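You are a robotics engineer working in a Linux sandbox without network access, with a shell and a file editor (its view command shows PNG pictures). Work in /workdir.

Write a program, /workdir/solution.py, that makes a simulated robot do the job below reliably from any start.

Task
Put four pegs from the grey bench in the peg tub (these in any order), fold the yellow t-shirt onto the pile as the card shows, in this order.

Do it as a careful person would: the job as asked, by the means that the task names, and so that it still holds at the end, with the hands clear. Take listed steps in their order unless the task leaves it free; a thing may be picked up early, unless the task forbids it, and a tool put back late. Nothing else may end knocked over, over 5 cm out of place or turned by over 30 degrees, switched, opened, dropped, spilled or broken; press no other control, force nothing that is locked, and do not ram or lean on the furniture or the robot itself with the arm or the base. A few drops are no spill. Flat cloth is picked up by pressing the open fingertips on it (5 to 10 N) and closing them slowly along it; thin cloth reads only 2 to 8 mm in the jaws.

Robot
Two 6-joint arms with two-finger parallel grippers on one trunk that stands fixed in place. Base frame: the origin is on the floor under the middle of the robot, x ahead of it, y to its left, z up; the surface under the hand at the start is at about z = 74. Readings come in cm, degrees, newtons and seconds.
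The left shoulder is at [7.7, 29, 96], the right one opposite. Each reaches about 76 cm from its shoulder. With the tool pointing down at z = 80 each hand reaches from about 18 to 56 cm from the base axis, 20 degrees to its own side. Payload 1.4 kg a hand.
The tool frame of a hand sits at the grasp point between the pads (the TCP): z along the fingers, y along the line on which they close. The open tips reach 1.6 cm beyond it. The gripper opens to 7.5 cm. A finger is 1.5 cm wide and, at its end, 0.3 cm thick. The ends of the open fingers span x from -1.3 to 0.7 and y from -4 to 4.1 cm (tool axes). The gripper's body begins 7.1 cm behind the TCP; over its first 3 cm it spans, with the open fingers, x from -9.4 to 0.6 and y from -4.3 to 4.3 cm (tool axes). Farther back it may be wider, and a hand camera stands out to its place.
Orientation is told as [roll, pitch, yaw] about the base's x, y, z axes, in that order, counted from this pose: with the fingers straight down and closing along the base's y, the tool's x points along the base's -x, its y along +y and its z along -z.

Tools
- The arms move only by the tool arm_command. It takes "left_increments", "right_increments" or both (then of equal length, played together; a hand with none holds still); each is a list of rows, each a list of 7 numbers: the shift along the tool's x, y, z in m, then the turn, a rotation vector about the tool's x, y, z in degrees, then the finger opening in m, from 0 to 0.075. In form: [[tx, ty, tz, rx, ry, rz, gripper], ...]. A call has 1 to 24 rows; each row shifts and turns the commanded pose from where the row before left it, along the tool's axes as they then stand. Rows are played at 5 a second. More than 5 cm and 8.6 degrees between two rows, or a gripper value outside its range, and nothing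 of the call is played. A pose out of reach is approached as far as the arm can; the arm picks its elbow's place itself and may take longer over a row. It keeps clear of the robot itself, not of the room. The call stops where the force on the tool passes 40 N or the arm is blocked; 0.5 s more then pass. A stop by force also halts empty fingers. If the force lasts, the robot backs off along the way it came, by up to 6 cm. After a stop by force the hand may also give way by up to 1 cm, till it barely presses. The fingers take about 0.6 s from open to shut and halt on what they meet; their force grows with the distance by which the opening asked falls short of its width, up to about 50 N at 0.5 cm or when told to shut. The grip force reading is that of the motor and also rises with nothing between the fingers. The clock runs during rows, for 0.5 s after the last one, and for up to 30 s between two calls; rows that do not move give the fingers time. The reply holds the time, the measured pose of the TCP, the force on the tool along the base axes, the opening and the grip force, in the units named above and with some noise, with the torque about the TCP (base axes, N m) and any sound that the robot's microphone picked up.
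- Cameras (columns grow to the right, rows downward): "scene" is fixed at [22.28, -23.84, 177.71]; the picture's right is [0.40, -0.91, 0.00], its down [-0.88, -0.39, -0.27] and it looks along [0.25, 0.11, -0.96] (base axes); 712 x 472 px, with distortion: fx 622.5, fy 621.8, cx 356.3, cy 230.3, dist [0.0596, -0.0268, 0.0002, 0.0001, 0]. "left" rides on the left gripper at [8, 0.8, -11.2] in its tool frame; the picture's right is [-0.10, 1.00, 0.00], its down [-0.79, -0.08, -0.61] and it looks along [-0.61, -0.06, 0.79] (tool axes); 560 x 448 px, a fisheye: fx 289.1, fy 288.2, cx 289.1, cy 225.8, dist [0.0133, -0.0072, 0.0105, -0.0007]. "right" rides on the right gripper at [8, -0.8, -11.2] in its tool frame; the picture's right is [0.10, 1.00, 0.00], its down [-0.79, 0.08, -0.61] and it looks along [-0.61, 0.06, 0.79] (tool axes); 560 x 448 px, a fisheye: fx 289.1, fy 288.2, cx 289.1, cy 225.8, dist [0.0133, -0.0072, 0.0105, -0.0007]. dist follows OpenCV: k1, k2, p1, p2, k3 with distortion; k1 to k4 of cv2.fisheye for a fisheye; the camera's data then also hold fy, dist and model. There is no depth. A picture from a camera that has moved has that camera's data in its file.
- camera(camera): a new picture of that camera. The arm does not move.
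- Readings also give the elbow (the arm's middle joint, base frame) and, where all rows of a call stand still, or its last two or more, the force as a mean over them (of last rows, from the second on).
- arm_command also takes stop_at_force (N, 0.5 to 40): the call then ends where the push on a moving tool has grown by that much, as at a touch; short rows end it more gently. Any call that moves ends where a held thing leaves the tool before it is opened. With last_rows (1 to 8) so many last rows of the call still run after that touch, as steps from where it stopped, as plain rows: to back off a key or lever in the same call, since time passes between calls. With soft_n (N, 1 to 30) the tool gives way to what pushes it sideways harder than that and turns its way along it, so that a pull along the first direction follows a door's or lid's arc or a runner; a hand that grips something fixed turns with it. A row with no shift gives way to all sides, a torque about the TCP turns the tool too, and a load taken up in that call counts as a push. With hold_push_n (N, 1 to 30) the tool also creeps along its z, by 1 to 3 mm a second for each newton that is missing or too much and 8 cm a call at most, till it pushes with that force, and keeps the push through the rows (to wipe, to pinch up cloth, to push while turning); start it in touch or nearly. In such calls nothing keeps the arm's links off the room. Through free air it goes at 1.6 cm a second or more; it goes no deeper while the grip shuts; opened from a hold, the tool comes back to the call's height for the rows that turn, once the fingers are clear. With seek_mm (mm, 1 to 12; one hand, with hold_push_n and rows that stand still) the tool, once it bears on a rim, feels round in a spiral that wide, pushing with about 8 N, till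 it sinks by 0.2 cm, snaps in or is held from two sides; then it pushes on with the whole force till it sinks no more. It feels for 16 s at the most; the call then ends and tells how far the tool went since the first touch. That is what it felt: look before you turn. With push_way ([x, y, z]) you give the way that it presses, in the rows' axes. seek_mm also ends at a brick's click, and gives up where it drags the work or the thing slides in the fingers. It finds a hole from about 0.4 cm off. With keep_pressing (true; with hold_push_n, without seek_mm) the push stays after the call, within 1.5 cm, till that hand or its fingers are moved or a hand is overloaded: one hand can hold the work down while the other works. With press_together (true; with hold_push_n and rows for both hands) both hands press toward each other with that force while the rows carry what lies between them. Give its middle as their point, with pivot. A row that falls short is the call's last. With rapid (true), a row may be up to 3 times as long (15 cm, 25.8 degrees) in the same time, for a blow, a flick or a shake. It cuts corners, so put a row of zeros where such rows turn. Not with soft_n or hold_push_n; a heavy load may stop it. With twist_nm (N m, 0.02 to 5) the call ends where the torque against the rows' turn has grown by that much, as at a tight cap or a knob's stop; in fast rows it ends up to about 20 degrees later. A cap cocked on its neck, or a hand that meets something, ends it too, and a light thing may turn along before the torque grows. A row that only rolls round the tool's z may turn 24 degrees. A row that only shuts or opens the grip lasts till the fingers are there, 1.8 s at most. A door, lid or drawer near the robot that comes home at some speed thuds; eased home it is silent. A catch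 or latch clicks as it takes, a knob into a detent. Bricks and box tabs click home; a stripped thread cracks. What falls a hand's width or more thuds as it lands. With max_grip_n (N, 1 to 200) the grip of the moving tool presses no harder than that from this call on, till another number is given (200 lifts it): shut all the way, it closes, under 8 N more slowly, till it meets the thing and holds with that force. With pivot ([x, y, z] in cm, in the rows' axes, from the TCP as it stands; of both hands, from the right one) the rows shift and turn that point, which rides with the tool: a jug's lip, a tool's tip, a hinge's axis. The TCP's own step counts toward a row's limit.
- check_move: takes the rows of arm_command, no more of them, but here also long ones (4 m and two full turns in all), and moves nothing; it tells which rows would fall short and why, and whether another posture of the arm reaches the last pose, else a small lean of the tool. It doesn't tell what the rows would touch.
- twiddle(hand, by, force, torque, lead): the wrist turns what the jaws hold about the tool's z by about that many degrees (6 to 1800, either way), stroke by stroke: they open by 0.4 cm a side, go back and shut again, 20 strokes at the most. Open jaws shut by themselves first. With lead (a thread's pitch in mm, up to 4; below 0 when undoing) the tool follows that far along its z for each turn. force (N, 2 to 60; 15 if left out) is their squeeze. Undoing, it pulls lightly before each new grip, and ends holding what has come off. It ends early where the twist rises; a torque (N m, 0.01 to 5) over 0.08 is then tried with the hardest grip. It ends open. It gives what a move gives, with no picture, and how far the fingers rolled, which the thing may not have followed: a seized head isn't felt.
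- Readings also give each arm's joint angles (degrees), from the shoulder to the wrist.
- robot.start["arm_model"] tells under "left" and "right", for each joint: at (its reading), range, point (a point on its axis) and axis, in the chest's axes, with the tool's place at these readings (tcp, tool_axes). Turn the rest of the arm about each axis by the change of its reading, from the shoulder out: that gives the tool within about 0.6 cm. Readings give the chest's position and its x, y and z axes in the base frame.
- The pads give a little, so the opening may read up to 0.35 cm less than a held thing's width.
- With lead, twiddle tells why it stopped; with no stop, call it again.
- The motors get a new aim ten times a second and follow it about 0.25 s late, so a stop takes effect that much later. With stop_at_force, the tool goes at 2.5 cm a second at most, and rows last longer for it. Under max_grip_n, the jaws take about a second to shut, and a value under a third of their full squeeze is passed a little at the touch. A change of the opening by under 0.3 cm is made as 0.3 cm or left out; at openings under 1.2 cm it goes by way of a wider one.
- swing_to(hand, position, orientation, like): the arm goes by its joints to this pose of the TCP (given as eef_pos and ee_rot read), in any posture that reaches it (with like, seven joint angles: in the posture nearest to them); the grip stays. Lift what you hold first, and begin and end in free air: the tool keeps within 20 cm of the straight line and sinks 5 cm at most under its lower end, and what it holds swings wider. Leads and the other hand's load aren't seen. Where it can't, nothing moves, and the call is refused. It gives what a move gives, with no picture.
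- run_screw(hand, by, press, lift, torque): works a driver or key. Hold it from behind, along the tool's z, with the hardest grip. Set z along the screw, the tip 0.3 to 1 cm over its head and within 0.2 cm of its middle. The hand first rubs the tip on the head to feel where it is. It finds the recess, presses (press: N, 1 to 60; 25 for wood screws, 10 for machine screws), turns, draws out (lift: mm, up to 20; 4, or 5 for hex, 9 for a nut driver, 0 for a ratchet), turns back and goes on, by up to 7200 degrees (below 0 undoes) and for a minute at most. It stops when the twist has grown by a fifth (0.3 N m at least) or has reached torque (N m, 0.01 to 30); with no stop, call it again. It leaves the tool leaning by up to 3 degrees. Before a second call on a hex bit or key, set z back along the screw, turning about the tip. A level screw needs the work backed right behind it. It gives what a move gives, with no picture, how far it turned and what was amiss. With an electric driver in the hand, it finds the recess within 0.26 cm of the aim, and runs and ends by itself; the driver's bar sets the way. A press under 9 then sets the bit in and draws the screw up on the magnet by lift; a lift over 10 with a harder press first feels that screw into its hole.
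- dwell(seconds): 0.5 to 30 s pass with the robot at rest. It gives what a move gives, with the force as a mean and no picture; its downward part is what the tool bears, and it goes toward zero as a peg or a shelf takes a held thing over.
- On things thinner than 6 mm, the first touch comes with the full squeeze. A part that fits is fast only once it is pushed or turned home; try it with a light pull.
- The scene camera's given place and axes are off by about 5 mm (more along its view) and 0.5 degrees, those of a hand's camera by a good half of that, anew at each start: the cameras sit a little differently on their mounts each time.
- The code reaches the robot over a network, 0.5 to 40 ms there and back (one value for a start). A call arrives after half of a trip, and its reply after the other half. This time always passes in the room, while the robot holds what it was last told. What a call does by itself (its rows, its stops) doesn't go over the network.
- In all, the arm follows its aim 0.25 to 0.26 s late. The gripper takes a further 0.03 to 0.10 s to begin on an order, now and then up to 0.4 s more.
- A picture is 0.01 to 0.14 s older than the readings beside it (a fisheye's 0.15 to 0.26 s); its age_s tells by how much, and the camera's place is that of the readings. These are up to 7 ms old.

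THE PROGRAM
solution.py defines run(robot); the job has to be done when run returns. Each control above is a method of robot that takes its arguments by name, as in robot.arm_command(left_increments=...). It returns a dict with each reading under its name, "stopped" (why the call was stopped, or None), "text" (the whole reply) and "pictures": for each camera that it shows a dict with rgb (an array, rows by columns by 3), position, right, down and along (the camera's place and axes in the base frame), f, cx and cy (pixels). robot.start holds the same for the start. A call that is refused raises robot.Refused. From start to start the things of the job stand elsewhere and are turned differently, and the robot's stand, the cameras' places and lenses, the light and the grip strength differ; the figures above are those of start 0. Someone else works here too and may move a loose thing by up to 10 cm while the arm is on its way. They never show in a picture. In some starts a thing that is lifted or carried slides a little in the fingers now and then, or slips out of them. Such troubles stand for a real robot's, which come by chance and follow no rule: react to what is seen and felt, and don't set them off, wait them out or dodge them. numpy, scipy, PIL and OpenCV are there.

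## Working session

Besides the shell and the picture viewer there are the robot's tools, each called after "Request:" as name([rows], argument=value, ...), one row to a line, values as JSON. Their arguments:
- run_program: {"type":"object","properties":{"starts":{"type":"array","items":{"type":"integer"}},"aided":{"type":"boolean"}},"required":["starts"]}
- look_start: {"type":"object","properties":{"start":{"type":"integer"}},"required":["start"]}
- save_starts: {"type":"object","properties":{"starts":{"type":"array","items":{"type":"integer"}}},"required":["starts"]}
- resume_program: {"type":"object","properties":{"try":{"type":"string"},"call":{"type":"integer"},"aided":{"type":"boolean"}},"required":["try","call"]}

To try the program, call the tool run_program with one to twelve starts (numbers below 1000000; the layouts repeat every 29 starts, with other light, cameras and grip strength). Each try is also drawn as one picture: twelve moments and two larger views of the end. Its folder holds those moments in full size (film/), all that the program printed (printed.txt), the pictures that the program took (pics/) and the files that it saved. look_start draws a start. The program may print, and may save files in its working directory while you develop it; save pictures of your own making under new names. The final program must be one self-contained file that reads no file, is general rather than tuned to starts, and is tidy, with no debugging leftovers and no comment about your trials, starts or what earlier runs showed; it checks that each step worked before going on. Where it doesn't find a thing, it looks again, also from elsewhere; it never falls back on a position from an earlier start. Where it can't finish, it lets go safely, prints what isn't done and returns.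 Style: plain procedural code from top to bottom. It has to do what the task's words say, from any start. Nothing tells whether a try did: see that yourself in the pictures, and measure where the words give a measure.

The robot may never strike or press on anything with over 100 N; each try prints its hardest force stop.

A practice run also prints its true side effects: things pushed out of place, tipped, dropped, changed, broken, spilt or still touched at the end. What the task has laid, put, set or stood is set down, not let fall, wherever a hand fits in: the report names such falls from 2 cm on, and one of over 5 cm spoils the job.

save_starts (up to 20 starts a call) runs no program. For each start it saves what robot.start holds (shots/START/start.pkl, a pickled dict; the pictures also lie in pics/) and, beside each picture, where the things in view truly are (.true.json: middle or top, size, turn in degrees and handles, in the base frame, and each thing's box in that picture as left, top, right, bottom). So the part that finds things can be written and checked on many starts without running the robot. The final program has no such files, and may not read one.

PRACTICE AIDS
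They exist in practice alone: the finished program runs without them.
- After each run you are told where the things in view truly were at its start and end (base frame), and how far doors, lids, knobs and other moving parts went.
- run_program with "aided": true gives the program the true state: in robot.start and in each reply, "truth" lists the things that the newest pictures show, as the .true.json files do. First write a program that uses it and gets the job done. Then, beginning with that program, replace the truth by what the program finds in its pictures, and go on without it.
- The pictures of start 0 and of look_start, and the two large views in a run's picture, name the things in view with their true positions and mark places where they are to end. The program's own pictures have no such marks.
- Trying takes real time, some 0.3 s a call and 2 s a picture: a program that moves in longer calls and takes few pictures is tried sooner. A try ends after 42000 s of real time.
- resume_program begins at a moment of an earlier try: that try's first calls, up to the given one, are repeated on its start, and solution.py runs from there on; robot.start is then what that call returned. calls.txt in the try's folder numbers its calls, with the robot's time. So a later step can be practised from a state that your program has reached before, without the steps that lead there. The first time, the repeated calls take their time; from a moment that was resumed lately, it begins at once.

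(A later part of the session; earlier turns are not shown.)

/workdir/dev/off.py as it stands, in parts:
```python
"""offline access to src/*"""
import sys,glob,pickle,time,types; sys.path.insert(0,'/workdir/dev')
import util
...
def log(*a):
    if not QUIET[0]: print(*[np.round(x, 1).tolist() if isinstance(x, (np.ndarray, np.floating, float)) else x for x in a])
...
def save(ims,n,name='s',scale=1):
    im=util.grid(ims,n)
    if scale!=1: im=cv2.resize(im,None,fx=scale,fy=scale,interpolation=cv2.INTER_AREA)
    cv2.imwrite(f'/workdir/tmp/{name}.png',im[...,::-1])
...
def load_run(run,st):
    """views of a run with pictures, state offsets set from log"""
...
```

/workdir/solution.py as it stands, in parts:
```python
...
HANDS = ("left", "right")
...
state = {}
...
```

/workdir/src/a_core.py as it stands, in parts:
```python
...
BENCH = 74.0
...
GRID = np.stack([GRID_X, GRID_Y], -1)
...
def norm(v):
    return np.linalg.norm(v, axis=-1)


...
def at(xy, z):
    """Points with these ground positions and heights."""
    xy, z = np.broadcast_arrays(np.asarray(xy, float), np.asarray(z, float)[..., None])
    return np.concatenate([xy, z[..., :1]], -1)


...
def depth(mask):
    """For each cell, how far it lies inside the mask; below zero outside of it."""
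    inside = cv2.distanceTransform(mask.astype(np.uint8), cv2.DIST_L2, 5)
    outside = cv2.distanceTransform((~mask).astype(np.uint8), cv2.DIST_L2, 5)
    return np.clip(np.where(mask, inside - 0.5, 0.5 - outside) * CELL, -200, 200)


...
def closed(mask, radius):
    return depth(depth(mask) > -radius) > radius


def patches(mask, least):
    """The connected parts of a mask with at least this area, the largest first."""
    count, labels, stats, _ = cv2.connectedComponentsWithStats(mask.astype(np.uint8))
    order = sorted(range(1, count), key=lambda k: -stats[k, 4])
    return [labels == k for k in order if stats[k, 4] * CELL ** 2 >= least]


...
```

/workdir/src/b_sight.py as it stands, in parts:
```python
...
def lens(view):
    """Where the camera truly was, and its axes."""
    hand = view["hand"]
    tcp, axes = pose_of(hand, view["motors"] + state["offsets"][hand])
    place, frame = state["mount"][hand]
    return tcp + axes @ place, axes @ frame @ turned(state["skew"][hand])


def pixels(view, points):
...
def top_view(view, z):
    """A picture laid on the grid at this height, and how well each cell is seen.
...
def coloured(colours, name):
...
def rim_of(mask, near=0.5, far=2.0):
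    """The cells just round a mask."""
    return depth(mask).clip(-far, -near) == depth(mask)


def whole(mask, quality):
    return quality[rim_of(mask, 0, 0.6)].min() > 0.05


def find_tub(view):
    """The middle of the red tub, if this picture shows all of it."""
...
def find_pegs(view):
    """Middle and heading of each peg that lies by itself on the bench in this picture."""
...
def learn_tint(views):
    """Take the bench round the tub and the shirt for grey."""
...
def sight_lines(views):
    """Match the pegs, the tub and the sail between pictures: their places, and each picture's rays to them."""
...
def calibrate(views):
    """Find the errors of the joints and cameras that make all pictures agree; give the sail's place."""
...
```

```bash
cd /workdir && ls runs/016_start9 runs/016_start9/pics | tr '\n' ' ' | cut -c1-1500; echo; sed -n 186,200p runs/016_start9/calls.txt | cut -c1-300; cat dev/util.py
```

```text
runs/016_start9: calls.txt film film.png log.txt pics printed.txt solution.py views.pkl  runs/016_start9/pics: 000_left.json 000_left.png 000_right.json 000_right.png 000_scene.json 000_scene.png 003_right.json 003_right.png 006_right.json 006_right.png 008_right.json 008_right.png 010_right.json 010_right.png 014_right.json 014_right.png 016_right.json 016_right.png 018_right.json 018_right.png 020_right.json 020_right.png 024_right.json 024_right.png 027_right.json 027_right.png 031_right.json 031_right.png 034_right.json 034_right.png 036_right.json 036_right.png 039_right.json 039_right.png 041_right.json 041_right.png 046_left.json 046_left.png 050_left.json 050_left.png 053_left.json 053_left.png 057_left.json 057_left.png 061_left.json 061_left.png 064_left.json 064_left.png 068_left.json 068_left.png 071_left.json 071_left.png 075_left.json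 075_left.png 078_left.json 078_left.png 082_left.json 082_left.png 087_right.json 087_right.png 090_right.json 090_right.png 092_right.json 092_right.png 095_right.json 095_right.png 097_right.json 097_right.png 100_right.json 100_right.png 102_right.json 102_right.png 105_right.json 105_right.png 107_right.json 107_right.png 110_right.json 110_right.png 113_right.json 113_right.png 115_right.json 115_right.png 117_right.json 117_right.png 121_right.json 121_right.png 124_right.json 124_right.png 126_right.json 126_right.png 128_right.json 128_right.png 131_right.json 131_right.png 134_right.json 134_right.png 136_right.json 136_ri

186 192.7 s arm_command
187 193.4 s arm_command
188 197.2 s arm_command
189 197.2 s camera
190 198.2 s dwell
191 200.0 s arm_command
192 201.5 s arm_command
193 202.6 s arm_command
194 204.1 s arm_command
195 205.2 s arm_command
196 206.8 s arm_command
197 207.9 s arm_command
198 208.8 s arm_command
199 211.7 s arm_command
200 211.7 s camera
import cv2, numpy as np, pickle, json
def project(p, P):
    P=np.asarray(P,float); d=P-np.asarray(p['position'])
    x=d@np.asarray(p['right']); y=d@np.asarray(p['down']); z=d@np.asarray(p['along'])
    k=p['dist']
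    if p['model']=='fisheye':
        r=np.hypot(x,y)+1e-9; t=np.arctan2(r,z); t2=t*t
        s=t*(1+t2*(k[0]+t2*(k[1]+t2*(k[2]+t2*k[3]))))/r
        u,v=x*s,y*s; ok=t<1.15
    else:
        ok=z>1; z=np.where(ok,z,1); a,b=x/z,y/z; r2=a*a+b*b; ok&=r2<1.2
        s=1+r2*(k[0]+r2*(k[1]+r2*k[4]))
        u=a*s+2*k[2]*a*b+k[3]*(r2+2*a*a); v=b*s+k[2]*(r2+2*b*b)+2*k[3]*a*b
    return np.stack([np.where(ok,p['cx']+p['f']*u,-1e4),np.where(ok,p['cy']+p['fy']*v,-1e4)],-1)
def ortho(p,x0=-20,x1=100,y0=-100,y1=70,res=0.25,z=74):
    xs=np.arange(x1,x0,-res); ys=np.arange(y1,y0,-res)
    X,Y=np.meshgrid(xs,ys,indexing='ij')
    uv=project(p,np.stack([X,Y,np.full_like(X,z)],-1)).astype(np.float32)
    return cv2.remap(p['rgb'],uv[...,0],uv[...,1],cv2.INTER_LINEAR)
def load(path):
    p=json.load(open(path[:-4]+'.json')); p['rgb']=cv2.imread(path)[...,::-1].copy(); return p
def truth(i):
    th={}
    for c in ['scene','left','right']:
        for t in json.load(open(f'/workdir/shots/{i}/pics/000_{c}.true.json'))['things']:
            th[(t['name'],tuple(t['centre']))]=t
    return list(th.values())
def grid(ims,n):
    ims=list(ims)
    while len(ims)%n: ims.append(np.zeros_like(ims[0]))
    return np.vstack([np.hstack(ims[i:i+n]) for i in range(0,len(ims),n)])
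def scatter(x,y,c=None,title='',xr=None,yr=None,size=(300,400),r=None):
    im=np.full(size+(3,),255,np.uint8); xr=xr or (min(x),max(x)); yr=yr or (min(y),max(y))
    X=lambda v:int(30+(v-xr[0])/(xr[1]-xr[0]+1e-9)*(size[1]-40)); Y=lambda v:int(size[0]-20-(v-yr[0])/(yr[1]-yr[0]+1e-9)*(size[0]-35))
    for rng,fn,ax in ((xr,X,0),(yr,Y,1)):
        st=10**np.floor(np.log10((rng[1]-rng[0])/2.5)); st*= 1 if (rng[1]-rng[0])/st<10 else 2
        for v in np.arange(np.ceil(rng[0]/st)*st,rng[1],st):
            cv2.line(im,*(((fn(v),0),(fn(v),size[0]-20)) if ax==0 else ((30,fn(v)),(size[1],fn(v)))),(220,220,220)); cv2.putText(im,f'{v:.3g}',(fn(v)-8,size[0]-5) if ax==0 else (0,fn(v)+4),0,.35,(0,0,0))
    for k,(a,b) in enumerate(zip(x,y)): cv2.circle(im,(X(a),Y(b)),3 if r is None else int(r[k]),(220,0,0) if c is None or c[k]>0 else (0,0,220),-1)
    cv2.putText(im,title,(40,14),0,.5,(0,0,0)); return im
```

```bash
cd /workdir && cat > dev/u1.py <<'E'
import sys; sys.path.insert(0,'/workdir/dev')
from off import *
st=int(sys.argv[1]); V=load_run('016',st)
ims=[]
for v in V:
    if v['call']>int(sys.argv[2]): break
    im=v['rgb'].copy(); pg=find_pegs(v); tb=find_tub(v)
    for m,a in pg: cv2.circle(im,tuple(pixels(v,at(m,75)).astype(int).tolist()),14,(0,255,0),2)
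    if tb is not None: cv2.circle(im,tuple(pixels(v,at(tb,76.2)).astype(int).tolist()),8,(0,255,255),2)
    cv2.putText(im,f"{v['call']}{v['hand'][0]}",(10,40),0,1.3,(255,0,255),3); ims.append(im)
    T=[np.array(t['centre'][:2]) for t in v['truth'] or [] if t['name']=='peg']; U=[np.array(t['centre'][:2]) for t in v['truth'] or [] if t['name']=='peg tub']
    log(v['call'],v['hand'],v['motors'].round(0),'pegs',*[m-min(T,key=lambda t:norm(t-m)) for m,a in pg if T],'tub',None if tb is None or not U else tb-U[0])
save(ims,7,scale=.45)
E
python3 dev/u1.py 9 200
```

```text
9 right [-50.0, 0.0, 92.0, 81.0, 90.0, -0.0] pegs tub None
19 right [-50.0, 38.0, 47.0, 75.0, 90.0, 0.0] pegs tub None
23 right [-5.0, 1.0, 91.0, 82.0, 90.0, 1.0] pegs [0.2, -1.4] [-0.6, -0.8] [-1.0, -1.5] [-0.3, -1.8] [0.4, -16.5] tub [-0.2, 0.2]
26 right [-5.0, 37.0, 49.0, 74.0, 90.0, -0.0] pegs tub None
30 right [40.0, 1.0, 92.0, 81.0, 90.0, 0.0] pegs tub None
40 right [40.0, 38.0, 47.0, 75.0, 90.0, -0.0] pegs [0.6, -1.4] [-0.2, -1.9] [-0.3, -0.9] tub None
45 left [5.0, 0.0, 92.0, 81.0, 90.0, 0.0] pegs [-0.6, -0.5] [-0.7, -1.3] [-0.2, -0.4] [0.2, -1.2] tub None
49 left [5.0, 37.0, 48.0, 75.0, 90.0, 0.0] pegs [0.4, -1.0] tub None
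52 left [-40.0, 2.0, 91.0, 81.0, 90.0, 0.0] pegs [-0.8, -1.9] [-0.4, -0.7] tub None
56 left [-40.0, 38.0, 48.0, 75.0, 90.0, -0.0] pegs [0.7, -1.9] [0.5, -1.2] tub [0.5, -2.3]
60 left [-28.0, 26.0, 67.0, 81.0, 90.0, -1.0] pegs [-0.2, -1.0] [-0.1, -1.8] [0.0, -0.8] [0.5, -1.6] tub [-0.1, -2.6]
63 left [-18.0, 34.0, 78.0, 68.0, 90.0, -61.0] pegs [0.8, -1.4] [0.1, -1.5] tub None
67 left [-21.0, 3.0, 97.0, 64.0, 91.0, -45.0] pegs [-0.3, -0.9] [-0.3, -1.8] [0.3, -1.6] tub None
70 left [-30.0, -37.0, 107.0, 80.0, 89.0, -3.0] pegs [-1.5, -0.9] [-1.3, 0.1] [-0.6, 0.2] [-0.3, -1.0] tub [-1.5, -0.5]
74 left [-35.0, 1.0, 99.0, 65.0, 88.0, 43.0] pegs [-0.5, -0.9] [-0.5, -1.8] [-0.2, -0.7] [0.3, -1.6] tub None
77 left [-37.0, 31.0, 83.0, 66.0, 90.0, 60.0] pegs [-0.2, -1.8] tub None
81 left [-28.0, 15.0, 111.0, 34.0, 90.0, -1.0] pegs [-0.0, -0.5] [-0.3, -1.6] [0.4, -0.5] [0.7, -1.4] tub [-0.5, -1.8]
86 right [53.0, 33.0, 56.0, 70.0, 90.0, 1.0] pegs [0.5, -1.4] [-0.4, -1.9] [-0.4, -0.8] tub None
96 right [59.0, 59.0, 35.0, 76.0, 91.0, -62.0] pegs [0.4, -1.5] [-0.5, -1.7] [-0.2, -0.4] tub None
106 right [57.0, 43.0, 42.0, 81.0, 91.0, -45.0] pegs [0.8, -1.3] [-0.2, -1.8] [-0.2, -0.4] tub None
116 right [53.0, -3.0, 87.0, 67.0, 91.0, 1.0] pegs [0.4, -1.2] [-0.2, -0.3] [-0.1, -1.5] [-0.5, -0.8] tub None
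120 right [47.0, 31.0, 61.0, 67.0, 89.0, 46.0] pegs [0.4, -1.3] [-0.4, -0.8] [-0.2, -0.5] tub [-0.0, -1.3]
130 right [44.0, 50.0, 52.0, 62.0, 88.0, 63.0] pegs [-0.4, -0.7] [0.5, -1.5] [-0.0, -0.6] tub None
135 right [52.0, 54.0, 48.0, 58.0, 90.0, 1.0] pegs [-0.6, -1.8] tub None
146 right [-33.0, 21.0, 74.0, 74.0, 90.0, 1.0] pegs tub None
156 right [-25.0, 36.0, 76.0, 69.0, 90.0, -60.0] pegs tub [-2.0, 0.1]
159 right [-27.0, 6.0, 94.0, 65.0, 92.0, -43.0] pegs [-0.3, -1.7] [-0.3, -2.5] tub [-0.3, -0.4]
169 right [-31.0, -32.0, 106.0, 76.0, 92.0, 2.0] pegs tub None
179 right [-40.0, 8.0, 90.0, 66.0, 89.0, 45.0] pegs tub None
189 right [-43.0, 40.0, 69.0, 71.0, 90.0, 61.0] pegs tub None
198 right [-33.0, 19.0, 104.0, 36.0, 90.0, 1.0] pegs tub None
```

View /workdir/tmp/s.png

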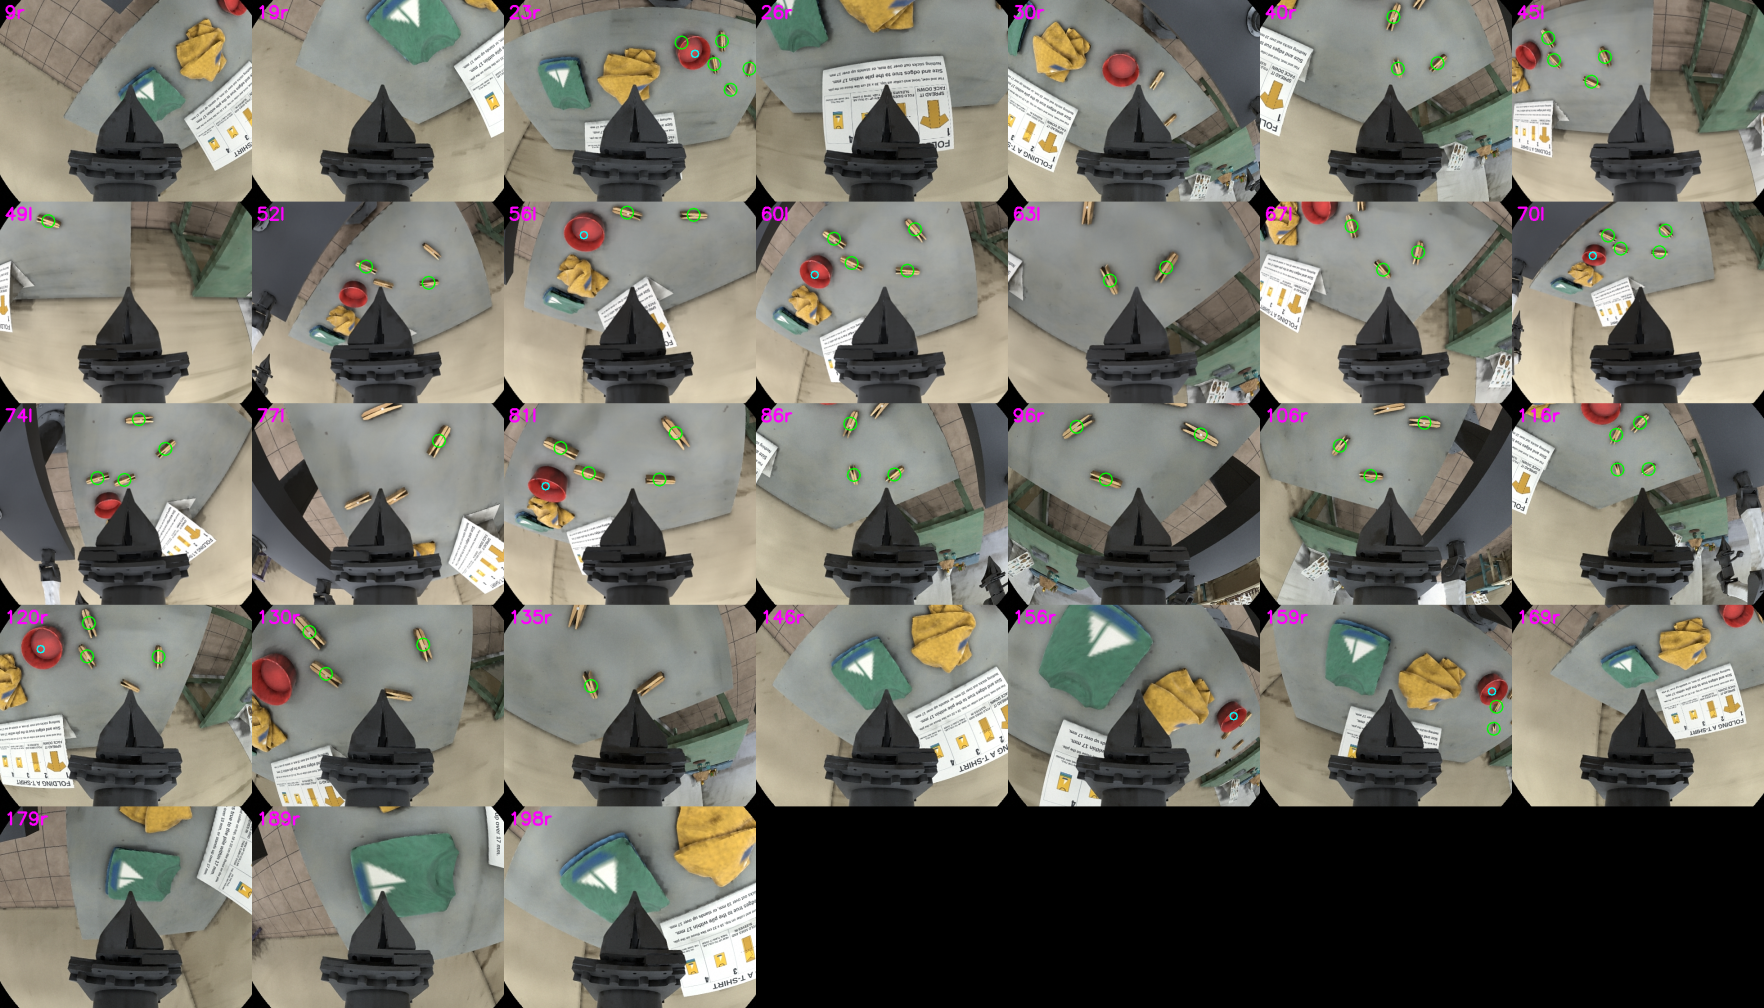

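```bash
cd /workdir && python3 dev/u1.py 1 215 | cut -c1-200
```

```text
9 right [-50.0, 1.0, 92.0, 81.0, 90.0, 0.0] pegs tub None
19 right [-50.0, 37.0, 49.0, 74.0, 90.0, -0.0] pegs tub None
23 right [-5.0, 1.0, 91.0, 82.0, 90.0, 0.0] pegs [-0.1, 0.1] [-0.1, 0.2] [-0.2, 0.2] tub [0.5, 0.8]
26 right [-5.0, 37.0, 47.0, 76.0, 90.0, 0.0] pegs [-0.3, -0.3] tub [0.5, 0.8]
30 right [40.0, -0.0, 93.0, 81.0, 90.0, -0.0] pegs [-0.4, 0.3] tub [0.3, 0.5]
40 right [40.0, 37.0, 47.0, 75.0, 90.0, 0.0] pegs [-0.8, 0.0] [-0.2, 0.1] tub None
45 left [5.0, 0.0, 91.0, 82.0, 90.0, -1.0] pegs [1.0, 1.3] [1.8, -0.3] [3.5, -2.0] [1.3, 0.5] tub [1.7, -2.3]
49 left [5.0, 39.0, 45.0, 76.0, 90.0, -1.0] pegs [3.0, -1.4] tub None
52 left [-40.0, 0.0, 92.0, 82.0, 90.0, -0.0] pegs [1.9, -4.6] tub None
56 left [-40.0, 36.0, 48.0, 75.0, 90.0, 0.0] pegs [4.7, -4.8] [0.8, -3.1] [1.3, -2.7] [1.8, -2.9] tub None
62 left [-43.0, 49.0, 28.0, 80.0, 90.0, -0.0] pegs [4.7, -4.5] [1.0, -3.2] tub None
65 left [-35.0, 51.0, 52.0, 58.0, 92.0, -63.0] pegs [1.3, -1.8] [0.7, -1.8] tub [3.8, -4.1]
69 left [-39.0, 44.0, 40.0, 76.0, 92.0, -47.0] pegs [1.9, -2.5] [1.3, -2.4] [-0.9, -32.3] tub [4.2, -4.8]
72 left [-44.0, 4.0, 79.0, 67.0, 89.0, -2.0] pegs [7.0, -6.4] [2.1, -4.6] [3.2, -3.8] [2.1, -3.6] tub [5.0, -6.8]
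76 left [-47.0, 39.0, 48.0, 73.0, 89.0, 45.0] pegs [4.0, -5.0] [0.5, -3.4] [1.0, -2.9] tub [2.9, -6.5]
79 left [-50.0, 60.0, 34.0, 71.0, 88.0, 63.0] pegs [-0.2, -3.4] [0.5, -2.9] [-16.2, -5.7] tub None
83 left [-43.0, 55.0, 47.0, 53.0, 89.0, -1.0] pegs tub None
90 right [26.0, 28.0, 64.0, 72.0, 90.0, 1.0] pegs [-0.6, -0.3] [-0.0, 0.1] [-0.1, 0.2] tub [0.8, 0.3]
101 right [34.0, 47.0, 57.0, 71.0, 91.0, -61.0] pegs [-0.6, -0.2] [-0.4, 0.2] tub None
111 right [32.0, 22.0, 74.0, 69.0, 92.0, -44.0] pegs [-0.6, -0.2] [-0.1, 0.2] [-0.3, 0.3] tub [0.8, 0.6]
121 right [28.0, -18.0, 99.0, 69.0, 91.0, 2.0] pegs [-0.3, 0.3] [0.4, 0.2] tub [0.8, 0.1]
124 right [21.0, 25.0, 70.0, 70.0, 89.0, 45.0] pegs [-0.1, 0.1] tub [0.9, -0.1]
134 right [18.0, 51.0, 50.0, 74.0, 89.0, 62.0] pegs [-0.6, -0.1] tub None
142 right [27.0, 35.0, 82.0, 43.0, 90.0, 1.0] pegs [-0.3, 0.5] [-0.2, 0.4] tub [1.5, 0.4]
153 right [-48.0, 40.0, 46.0, 74.0, 90.0, 1.0] pegs tub None
156 right [-41.0, 52.0, 48.0, 65.0, 92.0, -62.0] pegs tub None
166 right [-44.0, 34.0, 56.0, 70.0, 92.0, -46.0] pegs tub None
176 right [-48.0, 0.0, 83.0, 67.0, 91.0, 0.0] pegs tub None
186 right [-53.0, 36.0, 53.0, 71.0, 89.0, 46.0] pegs tub None
195 right [-56.0, 44.0, 64.0, 52.0, 88.0, 62.0] pegs tub None
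205 right [-48.0, 40.0, 76.0, 35.0, 90.0, 1.0] pegs tub None
213 right [22.0, 39.0, 54.0, 70.0, 92.0, 3.0] pegs [-0.2, 0.1] [-0.4, 0.3] tub [0.6, 0.3]
```

View /workdir/tmp/s.png

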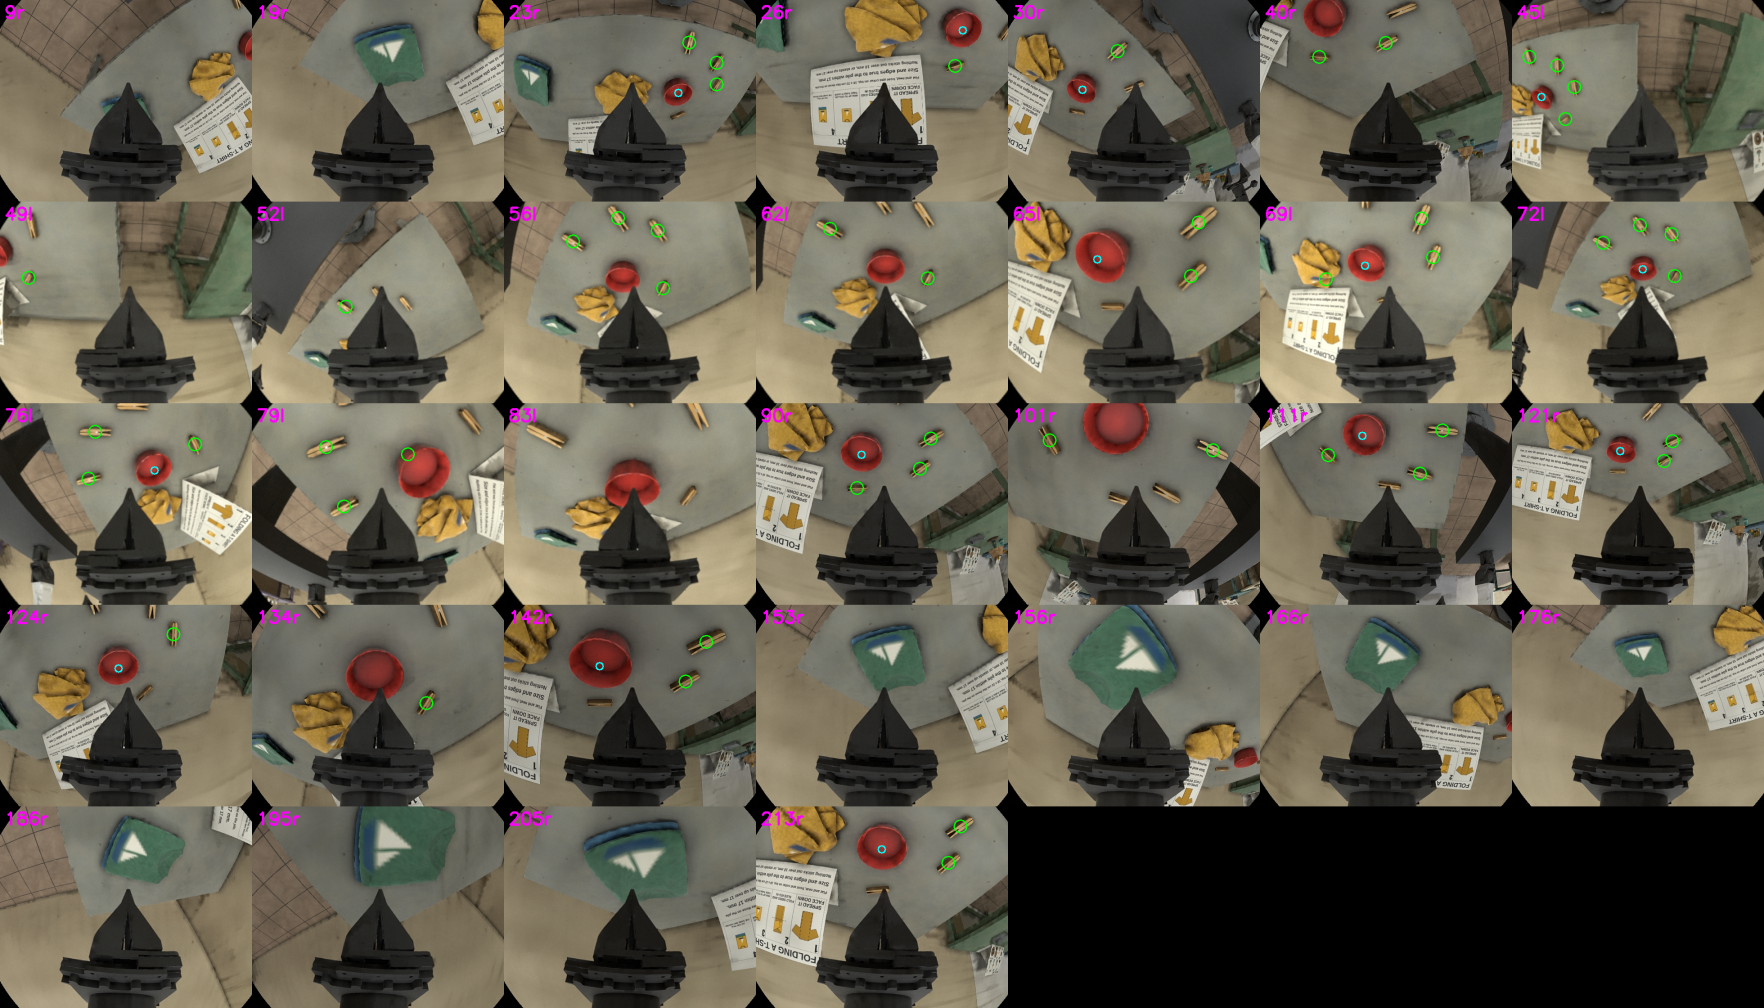

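```bash
cd /workdir && diff <(sed -n '/^# -* seeing/,/^# -* the pegs and their/p' runs/016_start1/solution.py) src/b_sight.py | head -80; cat > dev/u2.py <<'E'
import sys; sys.path.insert(0,'/workdir/dev')
from off import *
run,st=sys.argv[1],int(sys.argv[2]); V=load_run(run,st)
n=next(k for k,v in enumerate(V) if v.get('ncall',0)>state['cal_call']) if any(v.get('ncall',0)>state['cal_call'] for v in V) else len(V)
print(n,[v.get('ncall') for v in V[:40]],[v['call'] for v in V[:40]])
for h in HANDS: state['offsets'][h][:]=0; state['skew'][h][:]=0
print(state['tint'])
marks,lines=sight_lines(V[:n]); log(marks); print([(v['hand'][0],w) for v,r,w in lines])
calibrate(V[:n])
E
python3 dev/u2.py 016 1
```

```text
8,15c8,10
<     """A picture from a hand, taken again while it still creeps, with the motor angles at which it was taken."""
<     place, frame = state["mount"][hand]
<     for _ in range(4):
<         reply = state["robot"].camera(camera=hand)
<         state["truth"] = reply.get("truth")  #dev
<         picture = reply["pictures"][hand]
<         axes = frame_of(picture) @ frame.T
<         tcp = picture["position"] - axes @ place
---
>     """A picture from a hand once it has come to rest, with the motor angles at which it was taken."""
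>     for _ in range(8):
>         before = read_pose(hand)[0]
17,19c12
<         state.setdefault("views", []).append(None)  #dev
<         state.setdefault("creep", []).append(round(norm(read_pose(hand)[0] - tcp), 2))  #dev
<         if norm(read_pose(hand)[0] - tcp) < 0.06:
---
>         if norm(read_pose(hand)[0] - before) < 0.08:
21c14,19
<     motors = solve(hand, tcp, axes, limited=False)
---
>     reply = state["robot"].camera(camera=hand)
>     state["truth"] = reply.get("truth")  #dev
>     picture = reply["pictures"][hand]
>     place, frame = state["mount"][hand]
>     axes = frame_of(picture) @ frame.T
>     motors = solve(hand, picture["position"] - axes @ place, axes, limited=False)
24c22
<     state["views"][-1] = dict(view, rgb=None, truth=state["truth"])  #dev
---
>     state.setdefault("views", []).append(dict(view, rgb=None, truth=state["truth"], ncall=CALLS[0]))  #dev
171c169
<     travel(hand, joints, opening=0, rest=2)
---
>     travel({hand: joints}, opening=0, rest=2)
244,360d241
< def learn_bench(views):
<     """Map where the bench is, and how high the card stands on it."""
<     colours, quality = mosaic(views, BENCH)
<     bare = (coloured(colours, "bench") | coloured(colours, "yellow")) & (quality > 0.02)
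<     bare = patches(closed(opened(closed(bare, 0.3), 1.5), 3), 1000)
<     if not bare:
<         raise Trouble("the bench was not made out")
<     state["card"] = np.zeros(GRID_X.shape)
<     printed = is_grey(colours) & (abs(colours[..., 1]) > 0.3) & (quality > 0.02) & (norm(GRID) > 45)
<     for card in patches(closed(opened(closed(printed, 2.5), 3), 8), 300)[:1]:
<         points = GRID[card]
<         inward = unit(heading(points.mean(0)) + np.arange(-20, 46))
<         behind = points @ inward.T
<         front = np.percentile(behind, 0.3, axis=0)
<         foot = (behind < front + 2).sum(0).argmax()
<         behind = GRID @ inward[foot] - front[foot] + 1
<         state["card"] = np.clip(CARD_SLOPE * behind, 0, 28) * (depth(card) > -2.5)
<     state["bench"] = ndimage.binary_fill_holes(bare[0]) & (state["card"] == 0)
< 
< 
< def find_pile(view):
<     """Middle and collar's heading, length and breadth of the pile's top shirt, if this picture shows its full size."""
<     found = find_sail(view, state["pile_top"])
<     if found:
<         middle, angle, length, breadth = box_of(found[0])
<         log("pile", middle, angle, length, breadth)  #dev
<         if 20.3 < length < 23.5 and 16.8 < breadth < 19.5:
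<             return np.r_[middle, wrap(angle + 180 * ((found[1] - middle) @ unit(angle) > 0)), length, breadth]
< 
< 
< def map_things():
<     """Bring the maps of heights and of the bench's free places up to date."""
<     middle, (angle, length, breadth) = state["pile"][:2], state["pile"][2:]
<     along, across = (abs((GRID - middle) @ unit(angle + turn)) for turn in (0, 90))
<     pile = (along < length / 2 + 1) & (across < breadth / 2 + 1)
<     tub = norm(GRID - state["tub"]) < TUB_RADIUS + 0.5
<     set_heights(BENCH + np.max([state["card"], pile * (state["pile_top"] - BENCH), tub * TUB_HEIGHT,
<                                 state["shirt"] * state["heap"]], 0))
<     state["free_of_tub"] = depth(state["bench"] & ~pile)
<     state["free"] = depth(state["bench"] & ~pile & ~tub)
<     state["obstacles"] = -depth(pile | (state["card"] > 0))
< 
< 
113 [None, None, None, None, None, None, None, None, None, None, None, None, None, None, None, None, None, None, None, None, None, None, None, None, None, None, None, None, None, None, None, None, None, None, None, None, None, None, None, None] [9, 19, 23, 26, 30, 40, 45, 49, 52, 56, 62, 65, 69, 72, 76, 79, 83, 90, 101, 111, 121, 124, 134, 142, 153, 156, 166, 176, 186, 195, 205, 213, 216, 227, 230, 233, 236, 240, 243, 254]
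{'left': array([ 0.0619154 ,  0.        , -0.14913888]), 'right': array([ 0.01404691,  0.        , -0.09760261])}
[[67.8, -10.7, 75.0], [48.5, 2.2, 75.0], [38.8, -2.0, 75.0], [33.0, -14.8, 75.0], [53.0, -14.8, 76.2], [43.3, -71.4, 77.5]]
[('r', [5]), ('r', [5, np.int64(0), np.int64(1), np.int64(2), np.int64(3), np.int64(4)]), ('r', [np.int64(0), np.int64(4)]), ('r', [np.int64(3), np.int64(4)]), ('r', [np.int64(0), np.int64(1)]), ('l', [np.int64(3), np.int64(1), np.int64(2)]), ('l', [np.int64(3), np.int64(2), np.int64(1)]), ('l', [np.int64(3)]), ('l', [np.int64(1), np.int64(2)]), ('l', [np.int64(1), np.int64(2)]), ('l', [np.int64(3), np.int64(1), np.int64(2)]), ('l', [np.int64(3), np.int64(2)]), ('l', [np.int64(3), np.int64(2)]), ('r', [np.int64(0), np.int64(1), np.int64(2), np.int64(4)]), ('r', [np.int64(0), np.int64(3)]), ('r', [np.int64(0), np.int64(2), np.int64(3), np.int64(4)]), ('r', [np.int64(2), np.int64(1), np.int64(4)]), ('r', [np.int64(1), np.int64(4)]), ('r', [np.int64(1), np.int64(2), np.int64(4)]), ('r', [5]), ('r', [5]), ('r', [5]), ('r', [5]), ('r', [5]), ('r', [5]), ('r', [5]), ('r', [np.int64(1), np.int64(2), np.int64(4)]), ('l', [np.int64(1), np.int64(2), np.int64(0)]), ('l', [np.int64(3), np.int64(1), np.int64(2)]), ('l', [np.int64(4)]), ('l', [np.int64(3), np.int64(1)]), ('r', [np.int64(3), np.int64(4)]), ('r', [np.int64(0), np.int64(1)]), ('r', [5, np.int64(1), np.int64(2), np.int64(3), np.int64(4)]), ('r', [np.int64(0), np.int64(4)]), ('r', [np.int64(1), np.int64(2), np.int64(4)]), ('r', [np.int64(2), np.int64(3), np.int64(4)]), ('r', [np.int64(1), np.int64(2), np.int64(4)]), ('l', [np.int64(1), np.int64(2)]), ('l', [np.int64(3), np.int64(1), np.int64(2)]), ('l', [np.int64(4)]), ('l', [np.int64(3), np.int64(1), np.int64(2)]), ('r', [np.int64(1), np.int64(2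), np.int64(3), np.int64(4)]), ('r', [np.int64(1), np.int64(2), np.int64(3)]), ('r', [np.int64(1), np.int64(4)]), ('r', [5, np.int64(1), np.int64(3), np.int64(4)]), ('r', [5]), ('r', [np.int64(1), np.int64(2), np.int64(4)]), ('r', [np.int64(2), np.int64(3), np.int64(4)]), ('l', [np.int64(1), np.int64(2)]), ('l', [np.int64(3), np.int64(1), np.int64(2)]), ('l', [np.int64(4)]), ('l', [np.int64(3), np.int64(1)]), ('r', [np.int64(3), np.int64(4)]), ('r', [5, np.int64(1), np.int64(2), np.int64(3), np.int64(4)]), ('r', [np.int64(1), np.int64(2), np.int64(4)]), ('r', [np.int64(2), np.int64(3), np.int64(4)]), ('l', [np.int64(1), np.int64(2)]), ('l', [np.int64(3), np.int64(1), np.int64(2)]), ('l', [np.int64(4)]), ('l', [np.int64(3), np.int64(2), np.int64(1)]), ('r', [np.int64(1), np.int64(2), np.int64(3), np.int64(4)]), ('r', [np.int64(2), np.int64(1), np.int64(3)]), ('r', [np.int64(1), np.int64(4)]), ('r', [5, np.int64(1), np.int64(3), np.int64(4)]), ('r', [5]), ('r', [np.int64(1), np.int64(2), np.int64(4)]), ('r', [np.int64(2), np.int64(3), np.int64(4)]), ('l', [np.int64(1), np.int64(2)]), ('l', [np.int64(3), np.int64(1), np.int64(2)]), ('l', [np.int64(4)]), ('l', [np.int64(3), np.int64(1)]), ('r', [np.int64(3), np.int64(4)]), ('r', [np.int64(1), np.int64(4)]), ('r', [5, np.int64(1), np.int64(2), np.int64(3), np.int64(4)]), ('r', [np.int64(1), np.int64(2), np.int64(4)]), ('r', [np.int64(2), np.int64(3), np.int64(4)]), ('l', [np.int64(1), np.int64(2)]), ('l', [np.int64(3), np.int64(1), np.int64(2)]), ('l', [np.int64(4)]), ('l', [np.int64(3), np.int64(1)]), ('r', [np.int64(1), np.int64(2), np.int64(3), np.int64(4)]), ('r', [np.int64(2), np.int64(1), np.int64(3)]), ('r', [np.int64(1), np.int64(4)]), ('r', [5, np.int64(1), np.int64(2), np.int64(3), np.int64(4)]), ('r', [5]), ('r', [np.int64(1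), np.int64(2), np.int64(4)]), ('r', [np.int64(2), np.int64(3), np.int64(4)])]
calibrated 88 0.2 [2.0, 2.3, -1.6, 4.8, 0.8, -0.2, -0.4, 0.0, 0.0, 0.5, 1.5, -1.0, 0.9, -2.0, -2.5, -0.6, 0.3, 0.1] [44.7, -69.5, 77.2]
```

```bash
cd /workdir && cat > dev/u3.py <<'E'
import sys; sys.path.insert(0,'/workdir/dev')
from off import *
for st in (0,1,2,3,5,6,8,9,12,13,21,28):
  V=load_run('016',st)
  for h,S in (('right',V[:6]),('left',V[6:10])):
    good=state['tint'][h].copy()
    state['tint'][h][:]=0; keepo=state['offsets'][h].copy(); state['offsets'][h]=keepo*0
    found=[]
    for view in S:
        colours, quality = top_view(view, BENCH)
        for name in ('red','yellow'):
          for patch in patches(coloured(colours, name) & (quality > 0.12), 50):
            m=np.median(colours[rim_of(patch, 2, 8) & (quality > 0)], 0); found.append((name[0],int(patch.sum()/16),GRID[patch].mean(0).round().tolist(),(m-m[1]).round(2).tolist()))
    learn_tint(S); print(st,h,good.round(2),state['tint'][h].round(2),found if st in(1,9) or h=='left' else '')
E
python3 dev/u3.py | cut -c1-420
```

```text
0 right [-0.05  0.   -0.03] [-0.05  0.   -0.03] 
0 left [ 0.01  0.   -0.06] [ 0.01  0.   -0.06] [('r', 137, [59.0, 5.0], [0.01, 0.0, -0.06]), ('r', 136, [59.0, 5.0], [0.01, 0.0, -0.06]), ('r', 134, [61.0, 6.0], [0.01, 0.0, -0.06]), ('r', 137, [63.0, 8.0], [0.01, 0.0, -0.06]), ('y', 271, [51.0, -32.0], [-0.0, 0.0, -0.07])]
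1 right [ 0.01  0.   -0.1 ] [ 0.02  0.   -0.1 ] [('r', 52, [53.0, -17.0], [0.03, 0.0, -0.11]), ('y', 326, [56.0, -37.0], [0.0, 0.0, -0.09]), ('y', 83, [60.0, -42.0], [0.0, 0.0, -0.09]), ('r', 137, [56.0, -14.0], [0.02, 0.0, -0.1]), ('y', 200, [55.0, -40.0], [0.0, 0.0, -0.09]), ('r', 129, [55.0, -11.0], [0.02, 0.0, -0.1]), ('y', 305, [57.0, -36.0], [0.01, 0.0, -0.1]), ('r', 149, [58.0, -14.0], [0.02, 0.0, -0.1]), ('y'
1 left [ 0.06  0.   -0.15] [ 0.05  0.   -0.32] [('r', 158, [57.0, -21.0], [0.05, 0.0, -0.13]), ('y', 103, [55.0, -36.0], [0.05, 0.0, -0.51])]
2 right [ 0.02  0.   -0.06] [ 0.02  0.   -0.06] 
2 left [-0.01  0.   -0.06] [ 0.02  0.   -0.06] [('r', 114, [62.0, 5.0], [0.01, 0.0, -0.06]), ('r', 154, [62.0, 5.0], [-0.0, 0.0, -0.05]), ('r', 84, [64.0, 2.0], [0.02, 0.0, -0.05]), ('r', 172, [64.0, 2.0], [-0.01, 0.0, -0.06]), ('y', 167, [50.0, -37.0], [-0.01, 0.0, -0.09])]
3 right [-0.   0.  -0.1] [-0.   0.  -0.1] 
3 left [ 0.03  0.   -0.13] [ 0.02  0.   -0.12] [('y', 286, [50.0, -4.0], [0.01, 0.0, -0.12]), ('r', 136, [64.0, 28.0], [0.03, 0.0, -0.12]), ('y', 121, [55.0, -4.0], [0.01, 0.0, -0.12]), ('r', 141, [65.0, 29.0], [0.03, 0.0, -0.12]), ('y', 54, [53.0, 1.0], [0.01, 0.0, -0.12]), ('y', 371, [51.0, -8.0], [0.01, 0.0, -0.11])]
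5 right [-0.02  0.   -0.04] [-0.01  0.   -0.05] 
5 left [ 0.02  0.   -0.05] [ 0.01  0.   -0.05] [('r', 146, [72.0, -2.0], [0.03, 0.0, -0.05]), ('r', 57, [66.0, 4.0], [0.07, 0.0, -0.05]), ('r', 142, [69.0, 2.0], [0.02, 0.0, -0.05]), ('y', 122, [60.0, -28.0], [0.01, 0.0, -0.04])]
6 right [-0.02  0.   -0.07] [-0.02  0.   -0.09] 
6 left [ 0.01  0.   -0.07] [ 0.    0.   -0.08] [('r', 173, [76.0, 14.0], [0.0, 0.0, -0.05]), ('y', 112, [60.0, -10.0], [0.01, 0.0, -0.12]), ('r', 181, [76.0, 15.0], [0.01, 0.0, -0.06]), ('y', 301, [61.0, -18.0], [-0.01, 0.0, -0.04])]
8 right [ 0.    0.   -0.05] [ 0.    0.   -0.05] 
8 left [ 0.    0.   -0.06] [ 0.    0.   -0.05] [('r', 128, [50.0, 24.0], [0.0, 0.0, -0.04]), ('y', 78, [42.0, -14.0], [0.02, 0.0, -0.08]), ('r', 80, [51.0, 23.0], [0.0, 0.0, -0.05]), ('r', 143, [52.0, 23.0], [0.0, 0.0, -0.04]), ('y', 352, [49.0, -25.0], [-0.0, 0.0, -0.05])]
9 right [-0.02  0.   -0.03] [-0.02  0.   -0.03] [('y', 311, [43.0, -36.0], [-0.03, 0.0, -0.03]), ('r', 116, [37.0, -12.0], [-0.01, 0.0, -0.03]), ('y', 273, [45.0, -35.0], [-0.03, 0.0, -0.03]), ('y', 111, [52.0, -37.0], [-0.03, 0.0, -0.03]), ('r', 126, [39.0, -9.0], [-0.02, 0.0, -0.03]), ('y', 351, [49.0, -31.0], [-0.03, 0.0, -0.03])]
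9 left [ 0.01  0.   -0.06] [ 0.    0.   -0.05] [('r', 115, [33.0, -14.0], [0.03, 0.0, -0.04]), ('r', 112, [35.0, -12.0], [0.0, 0.0, -0.04]), ('y', 94, [38.0, -25.0], [-0.0, 0.0, -0.05]), ('r', 105, [35.0, -13.0], [0.01, 0.0, -0.05]), ('y', 237, [44.0, -30.0], [-0.01, 0.0, -0.03])]
12 right [ 0.02  0.   -0.1 ] [ 0.01  0.   -0.1 ] 
12 left [-0.01  0.   -0.09] [-0.01  0.   -0.1 ] [('r', 150, [71.0, 2.0], [0.0, 0.0, -0.09]), ('r', 166, [74.0, 2.0], [0.01, 0.0, -0.09]), ('y', 257, [53.0, -33.0], [-0.01, 0.0, -0.1])]
13 right [-0.08  0.   -0.01] [-0.08  0.   -0.  ] 
13 left [-0.11  0.   -0.02] [-0.11  0.    0.01] [('r', 119, [57.0, 20.0], [-0.1, 0.0, 0.01]), ('r', 100, [57.0, 19.0], [-0.11, 0.0, 0.0]), ('r', 130, [58.0, 20.0], [-0.11, 0.0, 0.01]), ('r', 88, [58.0, 20.0], [-0.1, 0.0, 0.0]), ('y', 287, [53.0, -27.0], [-0.12, 0.0, 0.01])]
21 right [-0.12  0.    0.05] [-0.12  0.    0.05] 
21 left [-0.03  0.   -0.01] [-0.03  0.   -0.01] [('r', 134, [45.0, -0.0], [-0.03, 0.0, 0.0]), ('r', 95, [44.0, 6.0], [-0.03, 0.0, 0.0]), ('r', 89, [45.0, 4.0], [-0.03, 0.0, -0.01]), ('y', 230, [41.0, -36.0], [-0.03, 0.0, -0.02])]
28 right [-0.05  0.   -0.04] [-0.05  0.   -0.05] 
28 left [-0.01  0.   -0.04] [-0.01  0.   -0.04] [('r', 119, [57.0, 45.0], [-0.01, 0.0, -0.04]), ('y', 254, [56.0, 3.0], [-0.01, 0.0, -0.06]), ('r', 123, [56.0, 44.0], [-0.01, 0.0, -0.05]), ('y', 276, [58.0, 1.0], [-0.01, 0.0, -0.04]), ('r', 113, [57.0, 44.0], [-0.0, 0.0, -0.05]), ('y', 199, [57.0, 5.0], [-0.01, 0.0, -0.04]), ('y', 332, [58.0, 2.0], [-0.01, 0.0, -0.04])]
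```

```bash
cd /workdir && cat > dev/u4.py <<'E'
import sys; sys.path.insert(0,'/workdir/dev')
from off import *
from multiprocessing import Pool
def tub2(view,z):
    colours, quality = top_view(view, BENCH + z)
    for patch in patches(closed(coloured(colours, "red") & (quality > 0), 1), 60)[:1]:
        inside = depth(ndimage.binary_fill_holes(patch))
        if 4.5 < inside.max() < 7 and whole(patch, quality):
            return GRID[inside > inside.max() - 0.3].mean(0), inside.max()
def one(st):
    V=load_run('016',st); out=[]
    for v in V:
        U=[t for t in v['truth'] or [] if t['name']=='peg tub']
        if not U or abs(U[0]['centre'][2]-76.3)>.15: continue
        u=np.array(U[0]['centre'][:2]); a=find_tub(v)
        if a is None: continue
        b=tub2(v,4.5)
        if b is None: continue
        T=[np.array(t['centre'][:2]) for t in v['truth'] if t['name']=='peg']
        E=[m-min(T,key=lambda t:norm(t-m)) for m,_ in find_pegs(v) if T and norm(m-u)<22]; E=[e for e in E if norm(e)<3]
        if not E: continue
        e=np.mean(E,0); c=lens(v)[0]; d=(u-c[:2]); sl=norm(d)/(c[2]-76); d/=norm(d)
        out.append((st,sl,(a-u-e)@d,np.cross(d,a-u-e),(b[0]-u-e)@d,np.cross(d,b[0]-u-e),b[1]))
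    return out
A=np.array(sum(Pool(6).map(one,(0,2,3,5,6,8,9,12,13,21,28)),[]))
for lo,hi in((0,.3),(.3,.6),(.6,.9),(.9,1.3),(1.3,3)):
    B=A[(A[:,1]>lo)&(A[:,1]<=hi)]; print(lo,len(B),B[:,2:].mean(0).round(2),B[:,2:].std(0).round(2))
E
python3 dev/u4.py 2>&1 | grep -v Warn | tail; grep -A12 '"peg tub"' shots/0/pics/000_scene.true.json | tr -d '\n ' | cut -c1-300; nproc
```

```text
  out.append((st,sl,(a-u-e)@d,np.cross(d,a-u-e),(b[0]-u-e)@d,np.cross(d,b[0]-u-e),b[1]))
  out.append((st,sl,(a-u-e)@d,np.cross(d,a-u-e),(b[0]-u-e)@d,np.cross(d,b[0]-u-e),b[1]))
  out.append((st,sl,(a-u-e)@d,np.cross(d,a-u-e),(b[0]-u-e)@d,np.cross(d,b[0]-u-e),b[1]))
  out.append((st,sl,(a-u-e)@d,np.cross(d,a-u-e),(b[0]-u-e)@d,np.cross(d,b[0]-u-e),b[1]))
  out.append((st,sl,(a-u-e)@d,np.cross(d,a-u-e),(b[0]-u-e)@d,np.cross(d,b[0]-u-e),b[1]))
0 1 [ 0.35  0.44 -0.09  0.42  5.17] [0. 0. 0. 0. 0.]
0.3 12 [ 0.94 -0.26 -0.15 -0.23  5.  ] [0.42 0.19 0.31 0.21 0.18]
0.6 23 [ 1.17  0.02 -0.41  0.    5.1 ] [0.34 0.4  0.3  0.32 0.12]
0.9 38 [ 0.78 -0.19 -0.69  0.01  5.08] [0.35 0.62 0.33 0.35 0.13]
1.3 26 [ 0.57  0.1  -1.12  0.09  4.96] [0.35 0.68 0.39 0.32 0.11]
{"time_s":0.0,"things":[{"name":"peg","centre":[39.5,-3.7,74.8],"size":[7.6,1.6,1.6],"yaw":-45.0,"tilt":0,"foot_top_z":[74.0,75.6],"box":[264,249,310,273]},{"name":"pegtub","centre":[59.6,7.1,76.3],"size":[11.2,10.9,4.5],"yaw":25.0,"tilt":0,"foot_top_z":[74.0,78.5],"box":[249,100,314,166]},{"name":"
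2
```

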